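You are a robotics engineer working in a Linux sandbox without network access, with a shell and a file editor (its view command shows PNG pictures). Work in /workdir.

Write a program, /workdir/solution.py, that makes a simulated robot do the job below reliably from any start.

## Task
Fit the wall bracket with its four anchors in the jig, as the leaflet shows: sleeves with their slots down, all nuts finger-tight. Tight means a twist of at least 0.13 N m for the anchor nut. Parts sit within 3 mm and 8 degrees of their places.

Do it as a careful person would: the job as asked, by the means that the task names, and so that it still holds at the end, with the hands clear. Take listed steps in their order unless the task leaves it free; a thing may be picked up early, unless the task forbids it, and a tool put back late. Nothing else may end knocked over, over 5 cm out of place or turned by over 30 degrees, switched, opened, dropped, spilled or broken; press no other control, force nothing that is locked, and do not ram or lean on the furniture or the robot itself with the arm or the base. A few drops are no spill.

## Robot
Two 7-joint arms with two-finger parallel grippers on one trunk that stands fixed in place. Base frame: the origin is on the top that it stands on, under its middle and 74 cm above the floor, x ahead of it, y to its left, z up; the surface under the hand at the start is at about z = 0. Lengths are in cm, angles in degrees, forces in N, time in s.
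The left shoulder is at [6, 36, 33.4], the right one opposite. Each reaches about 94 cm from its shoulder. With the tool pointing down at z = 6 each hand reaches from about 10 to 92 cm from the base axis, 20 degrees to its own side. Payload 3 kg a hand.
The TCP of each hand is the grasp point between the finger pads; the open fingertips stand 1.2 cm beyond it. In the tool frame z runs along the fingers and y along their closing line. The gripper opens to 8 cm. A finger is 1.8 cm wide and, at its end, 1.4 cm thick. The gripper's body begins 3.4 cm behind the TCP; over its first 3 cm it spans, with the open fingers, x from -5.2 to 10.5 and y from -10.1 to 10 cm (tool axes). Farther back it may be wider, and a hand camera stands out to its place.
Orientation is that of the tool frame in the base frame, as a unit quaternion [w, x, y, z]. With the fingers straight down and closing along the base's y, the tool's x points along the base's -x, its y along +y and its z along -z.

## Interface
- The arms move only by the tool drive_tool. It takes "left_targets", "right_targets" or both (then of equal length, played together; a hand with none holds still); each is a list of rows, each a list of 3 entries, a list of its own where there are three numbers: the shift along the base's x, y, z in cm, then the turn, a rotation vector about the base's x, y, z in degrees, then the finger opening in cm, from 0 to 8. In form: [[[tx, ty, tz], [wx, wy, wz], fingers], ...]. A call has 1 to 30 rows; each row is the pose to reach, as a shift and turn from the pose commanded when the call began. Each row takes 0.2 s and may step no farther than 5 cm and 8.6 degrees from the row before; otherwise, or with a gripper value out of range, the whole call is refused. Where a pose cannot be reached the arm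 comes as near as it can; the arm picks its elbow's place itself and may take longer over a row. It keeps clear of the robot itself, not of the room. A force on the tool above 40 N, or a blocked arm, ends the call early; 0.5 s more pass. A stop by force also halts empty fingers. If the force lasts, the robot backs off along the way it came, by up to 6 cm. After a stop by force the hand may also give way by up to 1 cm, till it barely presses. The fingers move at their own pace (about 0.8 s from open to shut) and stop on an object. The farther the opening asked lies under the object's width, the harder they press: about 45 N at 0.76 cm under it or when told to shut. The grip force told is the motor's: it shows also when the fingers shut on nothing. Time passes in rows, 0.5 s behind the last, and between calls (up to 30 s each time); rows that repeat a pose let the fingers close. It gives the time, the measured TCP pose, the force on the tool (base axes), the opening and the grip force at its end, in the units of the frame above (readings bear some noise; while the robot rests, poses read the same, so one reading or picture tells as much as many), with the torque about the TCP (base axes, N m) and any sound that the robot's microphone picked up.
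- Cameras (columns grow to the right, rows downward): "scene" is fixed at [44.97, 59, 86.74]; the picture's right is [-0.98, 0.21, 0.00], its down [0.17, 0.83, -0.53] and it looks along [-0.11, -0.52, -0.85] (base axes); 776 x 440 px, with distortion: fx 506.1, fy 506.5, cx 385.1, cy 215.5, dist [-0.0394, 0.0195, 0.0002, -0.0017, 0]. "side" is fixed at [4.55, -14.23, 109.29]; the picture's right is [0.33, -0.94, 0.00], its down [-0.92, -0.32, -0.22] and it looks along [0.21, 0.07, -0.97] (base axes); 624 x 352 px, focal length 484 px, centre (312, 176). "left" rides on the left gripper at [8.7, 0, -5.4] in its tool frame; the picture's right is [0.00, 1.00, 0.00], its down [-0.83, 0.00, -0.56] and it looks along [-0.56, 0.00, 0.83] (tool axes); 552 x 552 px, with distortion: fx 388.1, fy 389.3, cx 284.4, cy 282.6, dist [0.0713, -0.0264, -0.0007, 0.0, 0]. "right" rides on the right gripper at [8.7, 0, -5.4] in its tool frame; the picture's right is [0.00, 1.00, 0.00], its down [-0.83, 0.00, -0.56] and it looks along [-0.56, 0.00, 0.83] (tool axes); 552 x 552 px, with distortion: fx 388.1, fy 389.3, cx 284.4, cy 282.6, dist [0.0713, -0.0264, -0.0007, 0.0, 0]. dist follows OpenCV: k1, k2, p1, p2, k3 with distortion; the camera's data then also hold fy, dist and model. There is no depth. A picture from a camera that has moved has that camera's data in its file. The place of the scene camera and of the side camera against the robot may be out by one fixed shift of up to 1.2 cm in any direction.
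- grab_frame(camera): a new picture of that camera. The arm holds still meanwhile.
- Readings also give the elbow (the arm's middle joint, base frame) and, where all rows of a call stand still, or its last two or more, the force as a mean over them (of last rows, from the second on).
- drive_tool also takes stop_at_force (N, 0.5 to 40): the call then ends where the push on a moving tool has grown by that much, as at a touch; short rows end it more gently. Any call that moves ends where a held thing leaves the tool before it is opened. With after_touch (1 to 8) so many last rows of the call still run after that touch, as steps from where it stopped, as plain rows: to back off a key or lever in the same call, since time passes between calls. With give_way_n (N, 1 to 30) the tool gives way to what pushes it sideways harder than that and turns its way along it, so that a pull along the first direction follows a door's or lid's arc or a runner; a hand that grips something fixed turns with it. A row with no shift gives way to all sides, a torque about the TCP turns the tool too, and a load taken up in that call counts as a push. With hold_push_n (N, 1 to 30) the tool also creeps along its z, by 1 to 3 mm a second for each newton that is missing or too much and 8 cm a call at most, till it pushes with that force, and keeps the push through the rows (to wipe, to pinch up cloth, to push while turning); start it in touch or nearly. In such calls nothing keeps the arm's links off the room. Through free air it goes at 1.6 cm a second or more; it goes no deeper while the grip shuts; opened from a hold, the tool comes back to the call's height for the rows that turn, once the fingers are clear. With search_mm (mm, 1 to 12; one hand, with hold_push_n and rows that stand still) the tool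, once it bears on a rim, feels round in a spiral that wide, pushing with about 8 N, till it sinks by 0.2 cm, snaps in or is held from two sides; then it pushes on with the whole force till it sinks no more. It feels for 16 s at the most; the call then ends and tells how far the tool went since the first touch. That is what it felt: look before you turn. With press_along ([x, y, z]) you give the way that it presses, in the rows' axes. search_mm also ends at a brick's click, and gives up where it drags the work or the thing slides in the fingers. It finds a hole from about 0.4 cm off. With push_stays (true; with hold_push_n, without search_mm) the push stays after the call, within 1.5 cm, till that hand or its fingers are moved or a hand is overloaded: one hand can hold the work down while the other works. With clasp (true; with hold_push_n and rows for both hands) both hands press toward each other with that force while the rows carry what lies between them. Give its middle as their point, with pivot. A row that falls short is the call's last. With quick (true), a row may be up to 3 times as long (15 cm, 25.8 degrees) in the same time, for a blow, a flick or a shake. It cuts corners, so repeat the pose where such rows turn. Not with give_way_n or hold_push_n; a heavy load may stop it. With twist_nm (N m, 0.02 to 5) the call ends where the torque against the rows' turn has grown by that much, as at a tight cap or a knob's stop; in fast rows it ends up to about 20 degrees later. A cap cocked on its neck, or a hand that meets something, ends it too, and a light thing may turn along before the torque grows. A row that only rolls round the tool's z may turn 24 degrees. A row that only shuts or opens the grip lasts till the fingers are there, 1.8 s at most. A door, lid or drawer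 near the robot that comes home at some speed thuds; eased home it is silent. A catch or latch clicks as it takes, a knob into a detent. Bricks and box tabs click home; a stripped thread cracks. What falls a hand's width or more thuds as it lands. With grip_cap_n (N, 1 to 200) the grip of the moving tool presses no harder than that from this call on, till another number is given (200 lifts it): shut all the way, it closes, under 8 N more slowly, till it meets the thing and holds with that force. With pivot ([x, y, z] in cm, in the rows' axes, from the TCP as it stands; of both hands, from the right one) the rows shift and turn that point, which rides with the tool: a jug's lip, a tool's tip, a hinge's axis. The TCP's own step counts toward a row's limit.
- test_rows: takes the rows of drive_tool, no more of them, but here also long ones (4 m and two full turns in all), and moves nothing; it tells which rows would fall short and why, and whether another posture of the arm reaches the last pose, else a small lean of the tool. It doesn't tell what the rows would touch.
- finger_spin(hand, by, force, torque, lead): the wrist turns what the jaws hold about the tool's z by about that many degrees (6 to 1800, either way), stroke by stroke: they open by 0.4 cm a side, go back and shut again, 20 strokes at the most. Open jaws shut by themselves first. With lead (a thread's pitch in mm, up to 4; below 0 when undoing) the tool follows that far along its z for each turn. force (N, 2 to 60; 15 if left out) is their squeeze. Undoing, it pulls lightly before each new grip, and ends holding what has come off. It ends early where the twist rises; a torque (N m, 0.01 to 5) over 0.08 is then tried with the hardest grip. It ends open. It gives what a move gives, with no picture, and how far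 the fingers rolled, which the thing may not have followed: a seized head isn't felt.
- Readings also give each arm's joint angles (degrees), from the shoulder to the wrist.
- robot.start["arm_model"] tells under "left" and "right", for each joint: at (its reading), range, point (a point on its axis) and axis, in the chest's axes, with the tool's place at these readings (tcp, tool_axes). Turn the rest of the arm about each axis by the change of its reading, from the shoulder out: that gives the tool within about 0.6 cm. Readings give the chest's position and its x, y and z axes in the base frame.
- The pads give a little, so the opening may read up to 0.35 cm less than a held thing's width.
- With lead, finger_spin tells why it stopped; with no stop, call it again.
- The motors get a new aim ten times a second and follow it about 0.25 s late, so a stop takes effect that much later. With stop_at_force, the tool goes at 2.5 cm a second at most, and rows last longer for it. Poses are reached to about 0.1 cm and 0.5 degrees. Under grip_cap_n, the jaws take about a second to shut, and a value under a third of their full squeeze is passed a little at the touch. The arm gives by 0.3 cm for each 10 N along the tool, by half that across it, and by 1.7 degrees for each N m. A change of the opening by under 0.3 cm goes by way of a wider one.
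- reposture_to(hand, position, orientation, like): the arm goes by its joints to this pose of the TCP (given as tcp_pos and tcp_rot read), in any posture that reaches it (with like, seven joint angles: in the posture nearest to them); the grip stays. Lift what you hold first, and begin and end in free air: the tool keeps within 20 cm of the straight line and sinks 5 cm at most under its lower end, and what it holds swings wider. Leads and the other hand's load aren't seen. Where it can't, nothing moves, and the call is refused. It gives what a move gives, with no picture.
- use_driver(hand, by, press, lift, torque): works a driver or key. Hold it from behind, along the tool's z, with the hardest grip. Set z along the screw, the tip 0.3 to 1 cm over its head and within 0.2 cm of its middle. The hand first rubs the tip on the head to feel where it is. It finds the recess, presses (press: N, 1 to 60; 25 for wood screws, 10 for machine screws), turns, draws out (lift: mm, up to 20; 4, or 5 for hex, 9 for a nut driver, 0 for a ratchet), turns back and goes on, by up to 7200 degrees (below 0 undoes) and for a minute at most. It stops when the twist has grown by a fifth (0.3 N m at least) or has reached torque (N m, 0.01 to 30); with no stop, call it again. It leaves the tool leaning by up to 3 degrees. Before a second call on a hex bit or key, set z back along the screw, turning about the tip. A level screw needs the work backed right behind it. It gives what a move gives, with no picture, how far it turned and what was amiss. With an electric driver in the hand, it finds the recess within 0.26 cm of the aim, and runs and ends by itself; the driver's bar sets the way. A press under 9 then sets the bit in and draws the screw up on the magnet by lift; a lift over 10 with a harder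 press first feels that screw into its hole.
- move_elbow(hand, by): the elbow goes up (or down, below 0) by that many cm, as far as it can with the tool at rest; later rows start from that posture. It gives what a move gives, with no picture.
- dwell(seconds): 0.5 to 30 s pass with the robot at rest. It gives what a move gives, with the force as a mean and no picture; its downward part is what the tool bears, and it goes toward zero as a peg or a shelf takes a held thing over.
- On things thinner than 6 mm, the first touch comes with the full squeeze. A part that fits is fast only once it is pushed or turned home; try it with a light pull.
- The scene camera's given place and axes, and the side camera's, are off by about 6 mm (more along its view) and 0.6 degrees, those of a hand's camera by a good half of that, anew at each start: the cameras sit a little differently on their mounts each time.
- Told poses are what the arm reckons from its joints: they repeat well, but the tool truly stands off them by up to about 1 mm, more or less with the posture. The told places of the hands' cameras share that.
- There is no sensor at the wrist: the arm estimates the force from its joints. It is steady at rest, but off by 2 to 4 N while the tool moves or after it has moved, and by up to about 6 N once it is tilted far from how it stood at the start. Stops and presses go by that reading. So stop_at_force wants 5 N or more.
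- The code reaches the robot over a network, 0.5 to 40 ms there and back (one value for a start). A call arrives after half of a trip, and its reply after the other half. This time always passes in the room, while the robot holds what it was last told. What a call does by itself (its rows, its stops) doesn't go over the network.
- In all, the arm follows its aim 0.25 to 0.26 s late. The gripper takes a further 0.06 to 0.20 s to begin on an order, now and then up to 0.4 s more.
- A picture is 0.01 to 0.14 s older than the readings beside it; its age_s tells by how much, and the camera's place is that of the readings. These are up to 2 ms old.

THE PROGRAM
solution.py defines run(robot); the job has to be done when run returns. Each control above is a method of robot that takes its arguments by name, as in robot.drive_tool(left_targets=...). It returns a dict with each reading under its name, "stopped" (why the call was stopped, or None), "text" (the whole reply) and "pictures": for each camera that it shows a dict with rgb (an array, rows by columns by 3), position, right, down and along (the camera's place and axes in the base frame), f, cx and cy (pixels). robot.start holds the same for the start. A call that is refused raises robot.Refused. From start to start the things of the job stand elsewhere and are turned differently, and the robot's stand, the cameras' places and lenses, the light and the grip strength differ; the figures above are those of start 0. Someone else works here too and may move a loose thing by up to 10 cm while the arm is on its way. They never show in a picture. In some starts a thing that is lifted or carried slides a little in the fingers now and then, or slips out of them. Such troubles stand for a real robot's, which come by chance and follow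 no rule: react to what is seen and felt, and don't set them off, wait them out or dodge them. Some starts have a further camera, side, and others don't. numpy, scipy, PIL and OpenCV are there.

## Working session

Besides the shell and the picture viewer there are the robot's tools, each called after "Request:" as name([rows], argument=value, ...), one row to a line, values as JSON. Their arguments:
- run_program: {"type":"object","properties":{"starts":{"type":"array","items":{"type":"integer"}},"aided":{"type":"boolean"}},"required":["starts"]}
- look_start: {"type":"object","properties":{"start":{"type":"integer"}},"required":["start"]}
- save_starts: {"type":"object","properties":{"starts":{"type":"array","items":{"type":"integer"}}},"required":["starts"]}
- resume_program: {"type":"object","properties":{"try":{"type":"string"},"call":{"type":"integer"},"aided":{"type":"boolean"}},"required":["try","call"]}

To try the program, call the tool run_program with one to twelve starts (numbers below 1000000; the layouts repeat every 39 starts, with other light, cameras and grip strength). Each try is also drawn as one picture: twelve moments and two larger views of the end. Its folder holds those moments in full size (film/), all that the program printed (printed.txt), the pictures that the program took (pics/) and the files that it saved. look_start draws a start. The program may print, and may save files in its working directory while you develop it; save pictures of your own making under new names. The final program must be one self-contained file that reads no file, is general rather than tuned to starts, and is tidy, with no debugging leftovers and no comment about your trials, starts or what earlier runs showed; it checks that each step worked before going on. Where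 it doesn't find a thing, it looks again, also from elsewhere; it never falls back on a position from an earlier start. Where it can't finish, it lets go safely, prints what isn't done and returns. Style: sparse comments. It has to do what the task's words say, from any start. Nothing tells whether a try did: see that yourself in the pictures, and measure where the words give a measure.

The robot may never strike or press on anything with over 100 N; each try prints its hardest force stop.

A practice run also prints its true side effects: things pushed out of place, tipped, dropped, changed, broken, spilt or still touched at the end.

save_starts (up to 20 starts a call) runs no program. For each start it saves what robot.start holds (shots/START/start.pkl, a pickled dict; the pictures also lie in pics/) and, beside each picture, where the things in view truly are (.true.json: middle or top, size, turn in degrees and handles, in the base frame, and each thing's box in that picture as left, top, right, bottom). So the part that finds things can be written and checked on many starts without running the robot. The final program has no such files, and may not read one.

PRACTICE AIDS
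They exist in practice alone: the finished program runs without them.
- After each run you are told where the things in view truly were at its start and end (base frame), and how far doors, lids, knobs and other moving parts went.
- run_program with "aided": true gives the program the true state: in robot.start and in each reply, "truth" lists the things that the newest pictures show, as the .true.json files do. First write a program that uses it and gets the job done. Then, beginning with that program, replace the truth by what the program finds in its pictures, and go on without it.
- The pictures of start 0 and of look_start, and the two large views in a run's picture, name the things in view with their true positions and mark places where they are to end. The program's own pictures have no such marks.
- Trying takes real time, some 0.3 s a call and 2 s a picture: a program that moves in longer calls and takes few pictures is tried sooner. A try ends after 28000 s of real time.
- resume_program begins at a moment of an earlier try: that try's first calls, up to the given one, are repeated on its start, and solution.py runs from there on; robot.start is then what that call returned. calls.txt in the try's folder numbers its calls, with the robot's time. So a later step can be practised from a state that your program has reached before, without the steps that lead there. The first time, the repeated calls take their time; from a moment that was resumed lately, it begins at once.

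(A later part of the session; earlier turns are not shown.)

```bash
cd /workdir/runs; for d in 024_*; do echo "== $d"; grep -a "^DROP\|^LANDED\|^PRINT\|relocated" $d/log.txt | grep -av "let go" | sed 's/PRINT Trying again://' | uniq | cut -c1-170; done
```

```text
== 024_start431
 a nut slipped out of the fingers
DROP bolt 0 travel <bolt [25.87  5.43 17.62] y-30 t0 s0.00>
  relocated <bolt [21.65 10.11  2.42] y140 t71 s0.59> <bolt [21.47 10.07  2.53] y142 t75 s0.52>
LANDED bolt [21.6, 10.1, 2.5] y 68.0 t 70 found <bolt [21.47 10.07  2.53] y142 t75 s0.52> off 0.14
 a bolt slipped out of the fingers
  relocated <bolt [31.42 -2.14  1.93] y-90 t93 s0.69> <bolt [31.41 -2.17  2.01] y-89 t93 s0.68>
  relocated <bolt [21.66 10.11  2.38] y140 t71 s0.65> <bolt [21.46 10.03  2.48] y-37 t96 s0.51>
LANDED bolt [31.3, -2.2, 2.0] y 1.0 t 92 found <bolt [31.41 -2.17  2.01] y-89 t93 s0.68> off 0.11
LANDED bolt [21.6, 10.1, 2.5] y 68.0 t 70 found <bolt [21.46 10.03  2.48] y-37 t96 s0.51> off 0.16
 a bolt slipped out of the fingers
  relocated <bolt [21.63 10.07  2.32] y139 t71 s0.64> <bolt [21.48 10.07  2.41] y143 t75 s0.52>
  relocated <bolt [39.7   0.54  1.51] y14 t101 s0.59> <bolt [39.67  0.45  1.68] y11 t98 s0.51>
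LANDED bolt [39.7, 0.5, 1.5] y 85.0 t 102 found <bolt [39.67  0.45  1.68] y11 t98 s0.51> off 0.18
LANDED bolt [21.6, 10.1, 2.5] y 68.0 t 70 found <bolt [21.48 10.07  2.41] y143 t75 s0.52> off 0.15
DROP bolt 1 travel <bolt [35.27 -0.56 17.64] y-30 t0 s0.00>
  relocated <bolt [18.26 -1.59  0.63] y-33 t92 s0.64> <bolt [18.34 -1.44  0.82] y-30 t92 s0.59>
  relocated <bolt [21.82 10.16  2.69] y137 t67 s0.56> <bolt [21.59 10.11  2.47] y139 t73 s0.49>
LANDED bolt [18.2, -1.7, 0.8] y 56.0 t 92 found <bolt [18.34 -1.44  0.82] y-30 t92 s0.59> off 0.29
LANDED bolt [35.5, -0.6, 5.9] y -61.0 t 0 found <bolt [35.18  3.22  5.9 ] y30 t0 s0.00> off 3.83
LANDED bolt [21.6, 10.1, 2.5] y 68.0 t 70 found <bolt [21.59 10.11  2.47] y139 t73 s0.49> off 0.04
 a bolt is no longer where it was
  relocated <bolt [18.31 -1.61  0.71] y-33 t92 s0.66> <bolt [18.34 -1.46  0.89] y-29 t93 s0.58>
  relocated <bolt [21.63 10.1   2.35] y140 t70 s0.63> <bolt [21.61 10.05  2.55] y140 t70 s0.58>
LANDED bolt [18.2, -1.7, 0.8] y 56.0 t 92 found <bolt [18.34 -1.46  0.89] y-29 t93 s0.58> off 0.30
LANDED bolt [35.5, -0.6, 5.9] y -61.0 t 0 found <bolt [35.18  3.22  5.9 ] y30 t0 s0.00> off 3.83
LANDED bolt [21.6, 10.1, 2.5] y 68.0 t 70 found <bolt [21.61 10.05  2.55] y140 t70 s0.58> off 0.08
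 a bolt was not found
LANDED bolt [35.5, -0.6, 5.9] y -61.0 t 0 found <bolt [35.18  3.22  5.9 ] y30 t0 s0.00> off 3.83
 a bolt was not found
LANDED bolt [35.5, -0.6, 5.9] y -61.0 t 0 found <bolt [35.18  3.22  5.9 ] y30 t0 s0.00> off 3.83
 a bolt was not found
LANDED bolt [35.5, -0.6, 5.9] y -61.0 t 0 found <bolt [35.18  3.22  5.9 ] y30 t0 s0.00> off 3.83
 a bolt was not found
LANDED bolt [35.5, -0.6, 5.9] y -61.0 t 0 found <bolt [35.18  3.22  5.9 ] y30 t0 s0.00> off 3.83
 a bolt was not found
PRINT END 'stuck' 3
== 024_start432
DROP bolt 0 lift <bolt [22.16 34.4  13.73] y0 t0 s0.00>
  relocated <bolt [23.29 34.    5.81] y-12 t23 s0.46> <bolt [23.33 33.98  5.91] y-12 t22 s0.55>
LANDED bolt [23.6, 33.9, 6.0] y -46.0 t 18 found <bolt [23.33 33.98  5.91] y-12 t22 s0.55> off 0.30
DROP bolt 1 travel <bolt [29.09 26.01 17.62] y30 t0 s0.00>
  relocated <bolt [32.01 21.52  1.87] y-73 t92 s0.66> <bolt [32.   21.49  2.12] y-73 t92 s0.60>
LANDED bolt [32.0, 21.4, 2.0] y 18.0 t 92 found <bolt [32.   21.49  2.12] y-73 t92 s0.60> off 0.15
LANDED bolt [23.6, 33.9, 5.9] y -46.0 t 18 found <bolt [24.2  33.38  4.69] y0 t0 s0.35> off 1.44
 a bolt is no longer where it was
LANDED bolt [23.6, 33.9, 5.9] y -46.0 t 18 found <bolt [24.65 33.68  4.73] y-0 t0 s0.35> off 1.59
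 a bolt is no longer where it was
LANDED bolt [23.6, 33.9, 5.9] y -46.0 t 18 found <bolt [24.16 33.65  4.68] y0 t0 s0.34> off 1.36
 a bolt is no longer where it was
  relocated <bolt [23.32 33.99  5.93] y-12 t23 s0.47> <bolt [23.34 33.97  5.97] y-11 t22 s0.54>
LANDED bolt [23.6, 33.9, 5.9] y -46.0 t 18 found <bolt [23.34 33.97  5.97] y-11 t22 s0.54> off 0.28
 a bolt slipped out of the fingers
  relocated <bolt [31.49 43.39  0.7 ] y-82 t92 s0.61> <bolt [31.48 43.32  0.89] y-82 t93 s0.60>
LANDED bolt [31.5, 43.3, 0.8] y -82.0 t 92 found <bolt [31.48 43.32  0.89] y-82 t93 s0.60> off 0.09
 a bolt did not go into its place
  relocated <bolt [32.24 -9.88  0.76] y151 t91 s0.63> <bolt [32.18 -9.89  0.92] y150 t93 s0.63>
LANDED bolt [28.9, 15.3, 18.5] y -101.0 t 38 found <bolt [35.2  12.84  5.91] y30 t0 s0.00> off 14.29
LANDED bolt [32.2, -10.0, 0.8] y 150.0 t 92 found <bolt [32.18 -9.89  0.92] y150 t93 s0.63> off 0.16
DROP sleeve 0 lift <sleeve [47.69 13.26 12.72] y-0 t0 s0.00>
LANDED sleeve [-14.2, 60.1, -73.2] y 75.0 t 90 found <sleeve [18.05 24.95  2.98] y0 t0 s0.61> off 89.88
 a sleeve was not found
LANDED sleeve [-14.2, 60.1, -73.2] y 75.0 t 90 found <sleeve [28.82 23.21  5.81] y0 t0 s0.00> off 97.23
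 a sleeve was not found
LANDED sleeve [-14.2, 60.1, -73.2] y 75.0 t 90 found <sleeve [28.76 23.21  5.81] y0 t0 s0.00> off 97.21
 a sleeve was not found
LANDED sleeve [-14.2, 60.1, -73.2] y 75.0 t 90 found <sleeve [28.83 23.21  5.81] y0 t0 s0.00> off 97.24
 a sleeve was not found
LANDED sleeve [-14.2, 60.1, -73.2] y 75.0 t 90 found <sleeve [28.79 23.21  5.81] y0 t0 s0.00> off 97.22
 a sleeve was not found
PRINT END 'stuck' 7
== 024_start436
DROP bolt 0 lift <bolt [23.56 22.19  8.52] y0 t0 s0.00>
DROP bracket 0 travel <bracket [28.98 -0.94 15.17] y180 t0 s0.00>
LANDED bracket [27.6, -8.6, 6.8] y -83.0 t 42 found <washer [ 24.82 -13.53   2.09] y0 t0 s0.75> off 7.36
 a bolt was not found
LANDED bracket [27.6, -8.6, 6.8] y -83.0 t 42 found <washer [ 24.81 -13.5    2.08] y0 t0 s0.64> off 7.35
 a bolt was not found
LANDED bracket [27.6, -8.6, 6.8] y -83.0 t 42 found <washer [ 24.81 -13.5    2.07] y0 t0 s0.71> off 7.36
 a bolt was not found
LANDED bracket [27.6, -8.6, 6.8] y -83.0 t 42 found <washer [ 24.83 -13.52   2.11] y0 t0 s0.76> off 7.34
 a bolt was not found
PRINT END 'stuck' 6
== 024_start444
DROP bolt 2 lift <bolt [27.04 43.47 12.74] y-0 t0 s0.00>
DROP bolt 3 travel <bolt [28.87 12.87 17.65] y-30 t0 s0.00>
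  relocated <bolt [31.75  6.02  1.29] y-70 t101 s0.67> <bolt [31.69  6.03  1.62] y-70 t102 s0.69>
LANDED bolt [31.7, 6.0, 1.4] y 110.0 t 101 found <bolt [31.69  6.03  1.62] y-70 t102 s0.69> off 0.22
 a bolt did not go into its place
LANDED bolt [28.7, 13.1, 17.4] y 81.0 t 3 found <bolt [35.22 12.84  5.88] y30 t0 s0.00> off 13.24
DROP sleeve 3 lift <sleeve [15.34 43.1   4.95] y0 t0 s0.00>
DROP nut 0 lift <nut [ 48.25 -16.1   11.07] y-1 t0 s0.00>
LANDED nut [16.9, 6.4, 0.5] y -83.0 t 0 found <nut [16.96  6.49  0.44] y34 t0 s0.79> off 0.12
LANDED nut [39.8, -18.1, 0.5] y 180.0 t 0 found <nut [ 39.98 -18.02   0.39] y0 t0 s0.70> off 0.23
LANDED nut [49.2, -16.8, 0.5] y 60.0 t 0 found <nut [ 49.33 -16.74   0.4 ] y-0 t0 s0.76> off 0.18
DROP nut 1 lift <nut [17.01  6.6   5.42] y37 t0 s0.00>
LANDED nut [16.9, 6.6, 0.5] y -83.0 t 0 found <nut [16.98  6.67  0.4 ] y35 t0 s0.83> off 0.14
LANDED nut [39.8, -18.1, 0.5] y 180.0 t 0 found <nut [ 39.91 -18.06   0.44] y1 t0 s0.78> off 0.13
PRINT END 'enough' 15
== 024_start445
DROP bolt 0 lift <bolt [23.82 33.46  8.47] y-0 t0 s0.00>
DROP bolt 1 lift <bolt [22.29 38.22  7.97] y0 t0 s0.00>
DROP bolt 2 travel <bolt [27.92 25.32 17.57] y-150 t0 s0.00>
  relocated <bolt [30.33 31.02  1.66] y52 t90 s0.57> <bolt [30.14 31.12  0.86] y48 t92 s0.57>
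LANDED bolt [30.1, 31.2, 1.4] y 142.0 t 85 found <bolt [30.14 31.12  0.86] y48 t92 s0.57> off 0.55
 the fingers met something on the way to a bolt
  relocated <bolt [29.67 31.36  0.72] y53 t92 s0.61> <bolt [29.69 31.39  0.97] y52 t93 s0.59>
LANDED bolt [29.7, 31.4, 0.8] y 141.0 t 92 found <bolt [29.69 31.39  0.97] y52 t93 s0.59> off 0.17
DROP bolt 3 travel <bolt [32.22 19.64 17.65] y90 t0 s0.00>
LANDED bolt [32.2, 19.6, 5.9] y -147.0 t 0 found <bolt [35.21 23.19  5.91] y30 t0 s0.00> off 4.69
 a bolt was not found
LANDED bolt [32.2, 19.6, 5.9] y -147.0 t 0 found <bolt [35.21 23.19  5.91] y30 t0 s0.00> off 4.69
 a bolt was not found
LANDED bolt [32.2, 19.6, 5.9] y -147.0 t 0 found <bolt [35.21 23.19  5.91] y30 t0 s0.00> off 4.69
 a bolt was not found
LANDED bolt [32.2, 19.6, 5.9] y -147.0 t 0 found <bolt [35.21 23.19  5.91] y30 t0 s0.00> off 4.69
 a bolt was not found
PRINT END 'stuck' 3
== 024_start448
 the fingers met something on the way to a nut
DROP bolt 1 travel <bolt [31.27 -9.93 17.59] y-90 t0 s0.00>
LANDED bolt [31.3, -9.8, 5.9] y 168.0 t 0 found <bolt [35.21 -6.82  5.91] y30 t0 s0.00> off 4.92
 a bolt was not found
LANDED bolt [31.3, -9.8, 5.9] y 168.0 t 0 found <bolt [28.81 -6.82  5.91] y30 t0 s0.00> off 3.88
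 a bolt was not found
LANDED bolt [31.3, -9.8, 5.9] y 168.0 t 0 found <bolt [28.81 -6.82  5.91] y30 t0 s0.00> off 3.88
 a bolt was not found
LANDED bolt [31.3, -9.8, 5.9] y 168.0 t 0 found <bolt [28.81 -6.82  5.91] y30 t0 s0.00> off 3.88
 a bolt was not found
LANDED bolt [31.3, -9.8, 5.9] y 168.0 t 0 found <bolt [28.81 -6.82  5.91] y30 t0 s0.00> off 3.88
 a bolt was not found
PRINT END 'stuck' 3
== 024_start449
  relocated <sleeve [41.64 22.34  0.83] y11 t90 s0.69> <sleeve [41.59 22.28  0.83] y11 t90 s0.69>
 a bolt slipped out of the fingers
  relocated <sleeve [48.37 46.14  0.75] y84 t90 s0.56> <sleeve [48.44 46.15  0.99] y91 t90 s0.70>
DROP bolt 2 travel <bolt [27.6  16.33 17.68] y30 t0 s0.00>
  relocated <bolt [23.51 11.49  1.27] y-130 t100 s0.66> <bolt [23.49 11.41  1.54] y-130 t100 s0.68>
  relocated <sleeve [48.5  46.16  0.82] y89 t90 s0.62> <sleeve [48.41 46.15  0.89] y91 t90 s0.70>
LANDED bolt [23.5, 11.3, 1.4] y -34.0 t 101 found <bolt [23.49 11.41  1.54] y-130 t100 s0.68> off 0.18
DROP sleeve 0 travel <sleeve [30.63  9.9  15.88] y-20 t0 s0.00>
  relocated <sleeve [48.47 46.15  1.09] y89 t90 s0.68> <sleeve [48.41 46.14  0.98] y90 t90 s0.71>
LANDED sleeve [48.1, 46.1, 0.8] y 180.0 t 90 found <sleeve [48.41 46.14  0.98] y90 t90 s0.71> off 0.36
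DROP bracket 0 lift <bracket [ 53.53 -20.96  13.87] y63 t0 s0.00>
LANDED bracket [53.5, -21.0, 2.3] y -27.0 t 0 found <bracket [ 53.61 -20.95   2.25] y63 t0 s0.58> off 0.13
DROP washer 0 travel <washer [28.01 -0.09 15.92] y-0 t0 s0.00>
LANDED washer [26.6, 0.4, 1.3] y -84.0 t 0 found <washer [26.7   0.47  1.27] y0 t0 s0.52> off 0.12
 a bracket is no longer where it was
LANDED washer [52.0, -2.1, 0.1] y -75.0 t 0 found <washer [52.08 -2.08  0.12] y0 t0 s0.58> off 0.08
 a washer slipped out of the fingers
DROP nut 0 lift <nut [52.14 -8.92 14.37] y49 t0 s0.00>
LANDED nut [36.5, -19.5, 0.5] y -3.0 t 0 found <nut [ 36.51 -19.57   0.42] y-2 t0 s0.75> off 0.10
LANDED nut [20.1, 11.0, 0.5] y -131.0 t 0 found <nut [20.16 11.12  0.38] y46 t0 s0.78> off 0.18
LANDED nut [37.8, -9.4, 0.5] y 121.0 t 0 found <nut [37.82 -9.36  0.45] y-2 t0 s0.75> off 0.07
LANDED nut [60.2, -6.1, 0.5] y -9.0 t 180 found <nut [60.21 -6.13  0.5 ] y46 t0 s0.70> off 0.03
PRINT END 'enough' 15
== 024_start458
DROP sleeve 0 travel <sleeve [36.46 19.8  16.  ] y40 t0 s0.00>
LANDED sleeve [41.5, 18.0, 3.0] y -73.0 t 0 found <sleeve [36.6  19.65  4.17] y-0 t0 s0.45> off 5.30
DROP sleeve 1 lift <sleeve [18.05 13.98  5.13] y180 t0 s0.00>
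DROP sleeve 3 travel <sleeve [29.01 13.55 15.91] y40 t0 s0.00>
  relocated <sleeve [32.13 16.9   2.09] y71 t90 s0.70> <sleeve [32.23 16.7   2.1 ] y72 t90 s0.73>
LANDED sleeve [31.9, 16.9, 2.0] y -19.0 t 90 found <sleeve [32.23 16.7   2.1 ] y72 t90 s0.73> off 0.40
DROP bracket 0 lift <bracket [ 42.22 -15.43   8.71] y170 t0 s0.00>
LANDED bracket [41.9, -15.4, 2.3] y 80.0 t 0 found <bracket [ 42.15 -15.41   2.22] y170 t0 s0.60> off 0.26
 a bracket is no longer where it was
LANDED bracket [38.4, -22.0, 2.3] y 83.0 t 0 found <bracket [ 38.65 -22.02   2.21] y173 t0 s0.54> off 0.27
DROP washer 1 lift <washer [28.41  2.07 15.11] y0 t0 s0.00>
DROP nut 0 lift <nut [49.91 -4.55 14.9 ] y0 t0 s0.00>
LANDED nut [49.2, -5.0, 0.5] y 120.0 t 0 found <nut [49.45 -4.92  0.38] y-0 t0 s0.76> off 0.29
LANDED nut [8.5, -17.8, 0.5] y -16.0 t 0 found <nut [  8.66 -17.76   0.38] y38 t0 s0.80> off 0.20
LANDED nut [29.9, -23.0, 0.5] y -37.0 t 0 found <nut [ 30.07 -23.01   0.35] y25 t0 s0.76> off 0.23
PRINT END 'enough' 15
== 024_start459
DROP bolt 1 lift <bolt [15.33 14.29 11.34] y0 t0 s0.00>
DROP bolt 3 lift <bolt [14.68  9.42 10.28] y0 t0 s0.00>
DROP sleeve 1 lift <sleeve [30.98  7.63 12.13] y-0 t0 s0.00>
 a nut is no longer where it was
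 a sleeve slipped out of the fingers
DROP sleeve 2 lift <sleeve [30.96  7.58  4.51] y-0 t0 s0.00>
 a sleeve slipped out of the fingers
DROP sleeve 3 lift <sleeve [34.7   1.35  8.31] y0 t0 s0.00>
 a sleeve slipped out of the fingers
  relocated <sleeve [37.77  0.27  0.74] y-48 t90 s0.63> <sleeve [37.94  0.51  0.9 ] y-48 t90 s0.70>
LANDED sleeve [37.7, 0.3, 0.8] y 42.0 t 90 found <sleeve [37.94  0.51  0.9 ] y-48 t90 s0.70> off 0.33
DROP bracket 0 travel <bracket [ 41.13 -24.22  15.13] y-180 t0 s0.00>
LANDED bracket [41.4, -24.2, 3.5] y 89.0 t 9 found <bolt [ 35.14 -17.19   5.87] y30 t0 s0.00> off 9.69
 a bracket was not found
LANDED bracket [41.4, -24.2, 3.5] y 89.0 t 9 found <bolt [ 35.14 -17.19   5.87] y30 t0 s0.00> off 9.69
 a bracket was not found
LANDED bracket [41.4, -24.2, 3.5] y 89.0 t 9 found <bolt [ 35.14 -17.19   5.87] y30 t0 s0.00> off 9.69
 a bracket was not found
LANDED bracket [41.4, -24.2, 3.5] y 89.0 t 9 found <bolt [ 35.14 -17.19   5.87] y30 t0 s0.00> off 9.69
 a bracket was not found
PRINT END 'stuck' 8
== 024_start461
  relocated <sleeve [44.89 40.66  0.83] y30 t90 s0.55> <sleeve [44.86 40.47  0.89] y27 t90 s0.67>
DROP bolt 1 lift <bolt [24.25 32.05  8.06] y-0 t0 s0.00>
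  relocated <sleeve [44.96 40.68  0.67] y26 t85 s0.67> <sleeve [44.85 40.54  0.9 ] y29 t90 s0.66>
DROP bolt 2 travel <bolt [27.   20.1  17.67] y30 t0 s0.00>
  relocated <sleeve [44.73 40.75  1.  ] y24 t90 s0.57> <sleeve [44.84 40.52  0.88] y28 t90 s0.65>
DROP sleeve 0 lift <sleeve [44.2  -6.02  6.53] y0 t0 s0.00>
  relocated <sleeve [44.84 40.77  0.69] y23 t89 s0.63> <sleeve [44.83 40.54  0.9 ] y24 t90 s0.61>
LANDED sleeve [44.7, 40.7, 0.8] y -66.0 t 90 found <sleeve [44.83 40.54  0.9 ] y24 t90 s0.61> off 0.23
DROP sleeve 1 lift <sleeve [45.95 27.24  9.91] y-0 t0 s0.00>
  relocated <sleeve [44.84 40.8   0.82] y24 t90 s0.60> <sleeve [44.85 40.56  0.9 ] y28 t90 s0.66>
LANDED sleeve [44.7, 40.7, 0.8] y -66.0 t 90 found <sleeve [44.85 40.56  0.9 ] y28 t90 s0.66> off 0.23
 a sleeve cannot be brought to its place as it is held
  relocated <sleeve [35.1  46.04  0.7 ] y1 t90 s0.64> <sleeve [35.01 46.02  0.84] y1 t90 s0.63>
LANDED sleeve [28.9, 3.0, 20.3] y 54.0 t 2 found <sleeve [35.15  2.92  5.89] y0 t0 s0.00> off 15.71
LANDED sleeve [34.9, 46.0, 0.8] y -88.0 t 90 found <sleeve [35.01 46.02  0.84] y1 t90 s0.63> off 0.12
 a sleeve is not in its place
  relocated <sleeve [30.8   8.84  2.8 ] y77 t90 s0.53> <sleeve [30.73  8.69  2.16] y74 t90 s0.67>
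LANDED sleeve [30.3, 8.7, 2.0] y -16.0 t 90 found <sleeve [30.73  8.69  2.16] y74 t90 s0.67> off 0.46
DROP washer 0 lift <washer [27.84 -9.19 13.87] y-0 t0 s0.00>
DROP washer 2 lift <washer [ 31.35 -23.78   3.27] y0 t0 s0.00>
PRINT END 'enough' 15
== 024_start462
  relocated <sleeve [38.79 14.47  0.75] y-1 t90 s0.68> <sleeve [38.77 14.35  0.84] y-2 t90 s0.69>
DROP bolt 0 lift <bolt [13.51  0.68 16.67] y0 t0 s0.00>
  relocated <sleeve [38.83 14.11  1.07] y0 t94 s0.75> <sleeve [38.69 14.25  1.01] y1 t94 s0.71>
DROP bolt 1 lift <bolt [17.26 15.22 17.63] y0 t0 s0.00>
  relocated <sleeve [38.83 14.47  0.7 ] y-1 t90 s0.66> <sleeve [38.79 14.35  0.82] y-1 t90 s0.65>
LANDED bolt [15.4, 16.3, 5.6] y -92.0 t 32 found <bolt [13.47 17.48  4.7 ] y-0 t0 s0.44> off 2.43
DROP bolt 2 lift <bolt [14.73  5.48 13.26] y-0 t0 s0.00>
  relocated <sleeve [38.8  14.47  0.81] y-1 t90 s0.73> <sleeve [38.77 14.38  0.88] y-1 t90 s0.69>
LANDED bolt [15.4, 16.3, 5.6] y -90.0 t 32 found <bolt [13.47 17.6   4.74] y-0 t0 s0.47> off 2.48
LANDED bolt [9.7, 6.8, 2.5] y -86.0 t 116 found <bolt [14.6   5.33  5.9 ] y0 t0 s0.27> off 6.14
 a bolt is no longer where it was
  relocated <bolt [9.8  6.86 2.43] y168 t116 s0.70> <bolt [9.72 6.63 1.4 ] y164 t108 s0.52>
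  relocated <bolt [15.46 16.38  5.53] y149 t32 s0.63> <bolt [15.67 16.2   5.71] y149 t36 s0.58>
  relocated <sleeve [38.81 14.51  0.77] y-1 t90 s0.67> <sleeve [38.78 14.37  0.81] y-2 t90 s0.66>
LANDED bolt [15.4, 16.3, 5.6] y -90.0 t 32 found <bolt [15.67 16.2   5.71] y149 t36 s0.58> off 0.31
LANDED bolt [9.7, 6.8, 2.5] y -86.0 t 116 found <bolt [9.72 6.63 1.4 ] y164 t108 s0.52> off 1.11
 no hand can get at a bolt
  relocated <bolt [9.8  6.84 2.38] y167 t116 s0.69> <bolt [9.96 6.75 2.15] y167 t104 s0.50>
  relocated <sleeve [38.85 14.04  0.79] y2 t90 s0.70> <sleeve [38.68 14.23  1.  ] y1 t94 s0.70>
LANDED bolt [9.7, 6.8, 2.5] y -86.0 t 116 found <bolt [9.96 6.75 2.15] y167 t104 s0.50> off 0.44
 no hand can get at a bolt
  relocated <sleeve [38.84 14.44  0.7 ] y-0 t90 s0.66> <sleeve [38.78 14.12  0.81] y-3 t90 s0.66>
LANDED bolt [9.7, 6.8, 2.5] y -86.0 t 116 found <bolt [14.94  4.83  5.9 ] y0 t0 s0.26> off 6.55
 a bolt is no longer where it was
  relocated <sleeve [38.79 14.54  0.86] y-1 t90 s0.71> <sleeve [38.72 14.36  1.12] y-1 t93 s0.71>
LANDED bolt [9.7, 6.8, 2.5] y -86.0 t 116 found <bolt [14.4   4.58  5.92] y-0 t0 s0.26> off 6.22
 a bolt is no longer where it was
  relocated <bolt [9.84 6.85 2.44] y167 t116 s0.69> <bolt [9.44 6.93 2.85] y167 t107 s0.57>
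  relocated <sleeve [38.8  14.47  0.69] y-1 t90 s0.66> <sleeve [38.76 14.19  0.87] y-4 t90 s0.67>
LANDED bolt [9.7, 6.8, 2.5] y -86.0 t 116 found <bolt [9.44 6.93 2.85] y167 t107 s0.57> off 0.46
 the fingers did not get hold of a bolt
PRINT END 'stuck' 3
== 024_start466
  relocated <sleeve [39.66 38.85  1.06] y98 t90 s0.70> <sleeve [39.66 38.85  0.85] y100 t90 s0.74>
DROP bolt 1 travel <bolt [27.27  3.63 17.63] y-29 t0 s0.00>
  relocated <bolt [19.5   8.01  0.71] y145 t91 s0.59> <bolt [19.43  8.03  0.97] y145 t93 s0.63>
  relocated <sleeve [39.27 38.81  0.77] y100 t90 s0.62> <sleeve [39.61 38.84  0.91] y99 t90 s0.77>
LANDED bolt [19.4, 8.0, 0.8] y -123.0 t 92 found <bolt [19.43  8.03  0.97] y145 t93 s0.63> off 0.18
 a bolt slipped out of the fingers
  relocated <sleeve [39.44 38.83  0.83] y94 t89 s0.67> <sleeve [39.66 38.86  0.86] y100 t90 s0.76>
LANDED bolt [41.1, -19.2, 0.8] y -18.0 t 92 found <bolt [ 42.52 -17.09   4.7 ] y0 t0 s0.46> off 4.65
 a bolt is no longer where it was
  relocated <bolt [ 41.25 -19.16   0.62] y-107 t93 s0.53> <bolt [ 41.12 -19.21   0.89] y-108 t93 s0.59>
  relocated <sleeve [39.68 38.85  0.81] y98 t90 s0.74> <sleeve [39.68 38.85  0.84] y100 t90 s0.77>
LANDED bolt [41.1, -19.2, 0.8] y -18.0 t 92 found <bolt [ 41.12 -19.21   0.89] y-108 t93 s0.59> off 0.09
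 a bolt did not go into its place
  relocated <bolt [30.51 15.79  0.65] y26 t92 s0.60> <bolt [30.44 15.92  0.88] y28 t92 s0.56>
  relocated <sleeve [39.59 38.84  0.79] y98 t90 s0.69> <sleeve [39.68 38.86  0.84] y100 t90 s0.75>
LANDED bolt [28.9, -4.6, 18.2] y 151.0 t 35 found <bolt [35.26 -7.15  5.87] y30 t0 s0.00> off 14.11
LANDED bolt [30.5, 15.8, 0.8] y -63.0 t 92 found <bolt [30.44 15.92  0.88] y28 t92 s0.56> off 0.15
 a bolt did not go into its place
  relocated <bolt [31.14 16.19  0.7 ] y26 t92 s0.64> <bolt [31.25 16.04  0.94] y24 t92 s0.59>
  relocated <sleeve [39.28 38.83  0.76] y100 t90 s0.64> <sleeve [39.64 38.84  0.92] y99 t90 s0.78>
LANDED bolt [28.8, -5.1, 18.0] y -31.0 t 28 found <bolt [35.26 -7.15  5.87] y30 t0 s0.00> off 13.90
LANDED bolt [31.1, 16.2, 0.8] y 117.0 t 92 found <bolt [31.25 16.04  0.94] y24 t92 s0.59> off 0.26
 a bolt is not in its place
PRINT END 'stuck' 4
```

```bash
cd /workdir/dev; wc -l p?.py; cat final.sh mk.sh; ls /workdir/runs | tail -15
```

```text
   100 p1.py
   451 p2.py
   350 p3.py
   306 p4.py
   376 p5.py
   662 p6.py
    11 p7.py
  2256 total
#!/bin/sh
cd /workdir/dev
cat p1.py p2.py p3.py p4.py p5.py p6.py p7.py | grep -v '^ *note(\|^ *checkpoint(' | sed 's/for k in range(8):$/for _ in range(8):/' > ../solution.py
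python3 -c "import ast;ast.parse(open('/workdir/solution.py').read())"; python3 -m pyflakes ../solution.py 2>/dev/null | head
grep -n "note\|checkpoint\|remarks" ../solution.py; wc ../solution.py
#!/bin/sh
cd /workdir/dev; cat p1.py p2.py p3.py p4.py p5.py p6.py tail.py ${1:-run_a.py} > ../solution.py; python3 -c "import ast;ast.parse(open('/workdir/solution.py').read())"; python3 -m pyflakes ../solution.py 2>/dev/null | head
023_start401
023_start402
023_start403
024_start431
024_start432
024_start436
024_start444
024_start445
024_start448
024_start449
024_start458
024_start459
024_start461
024_start462
024_start466
```

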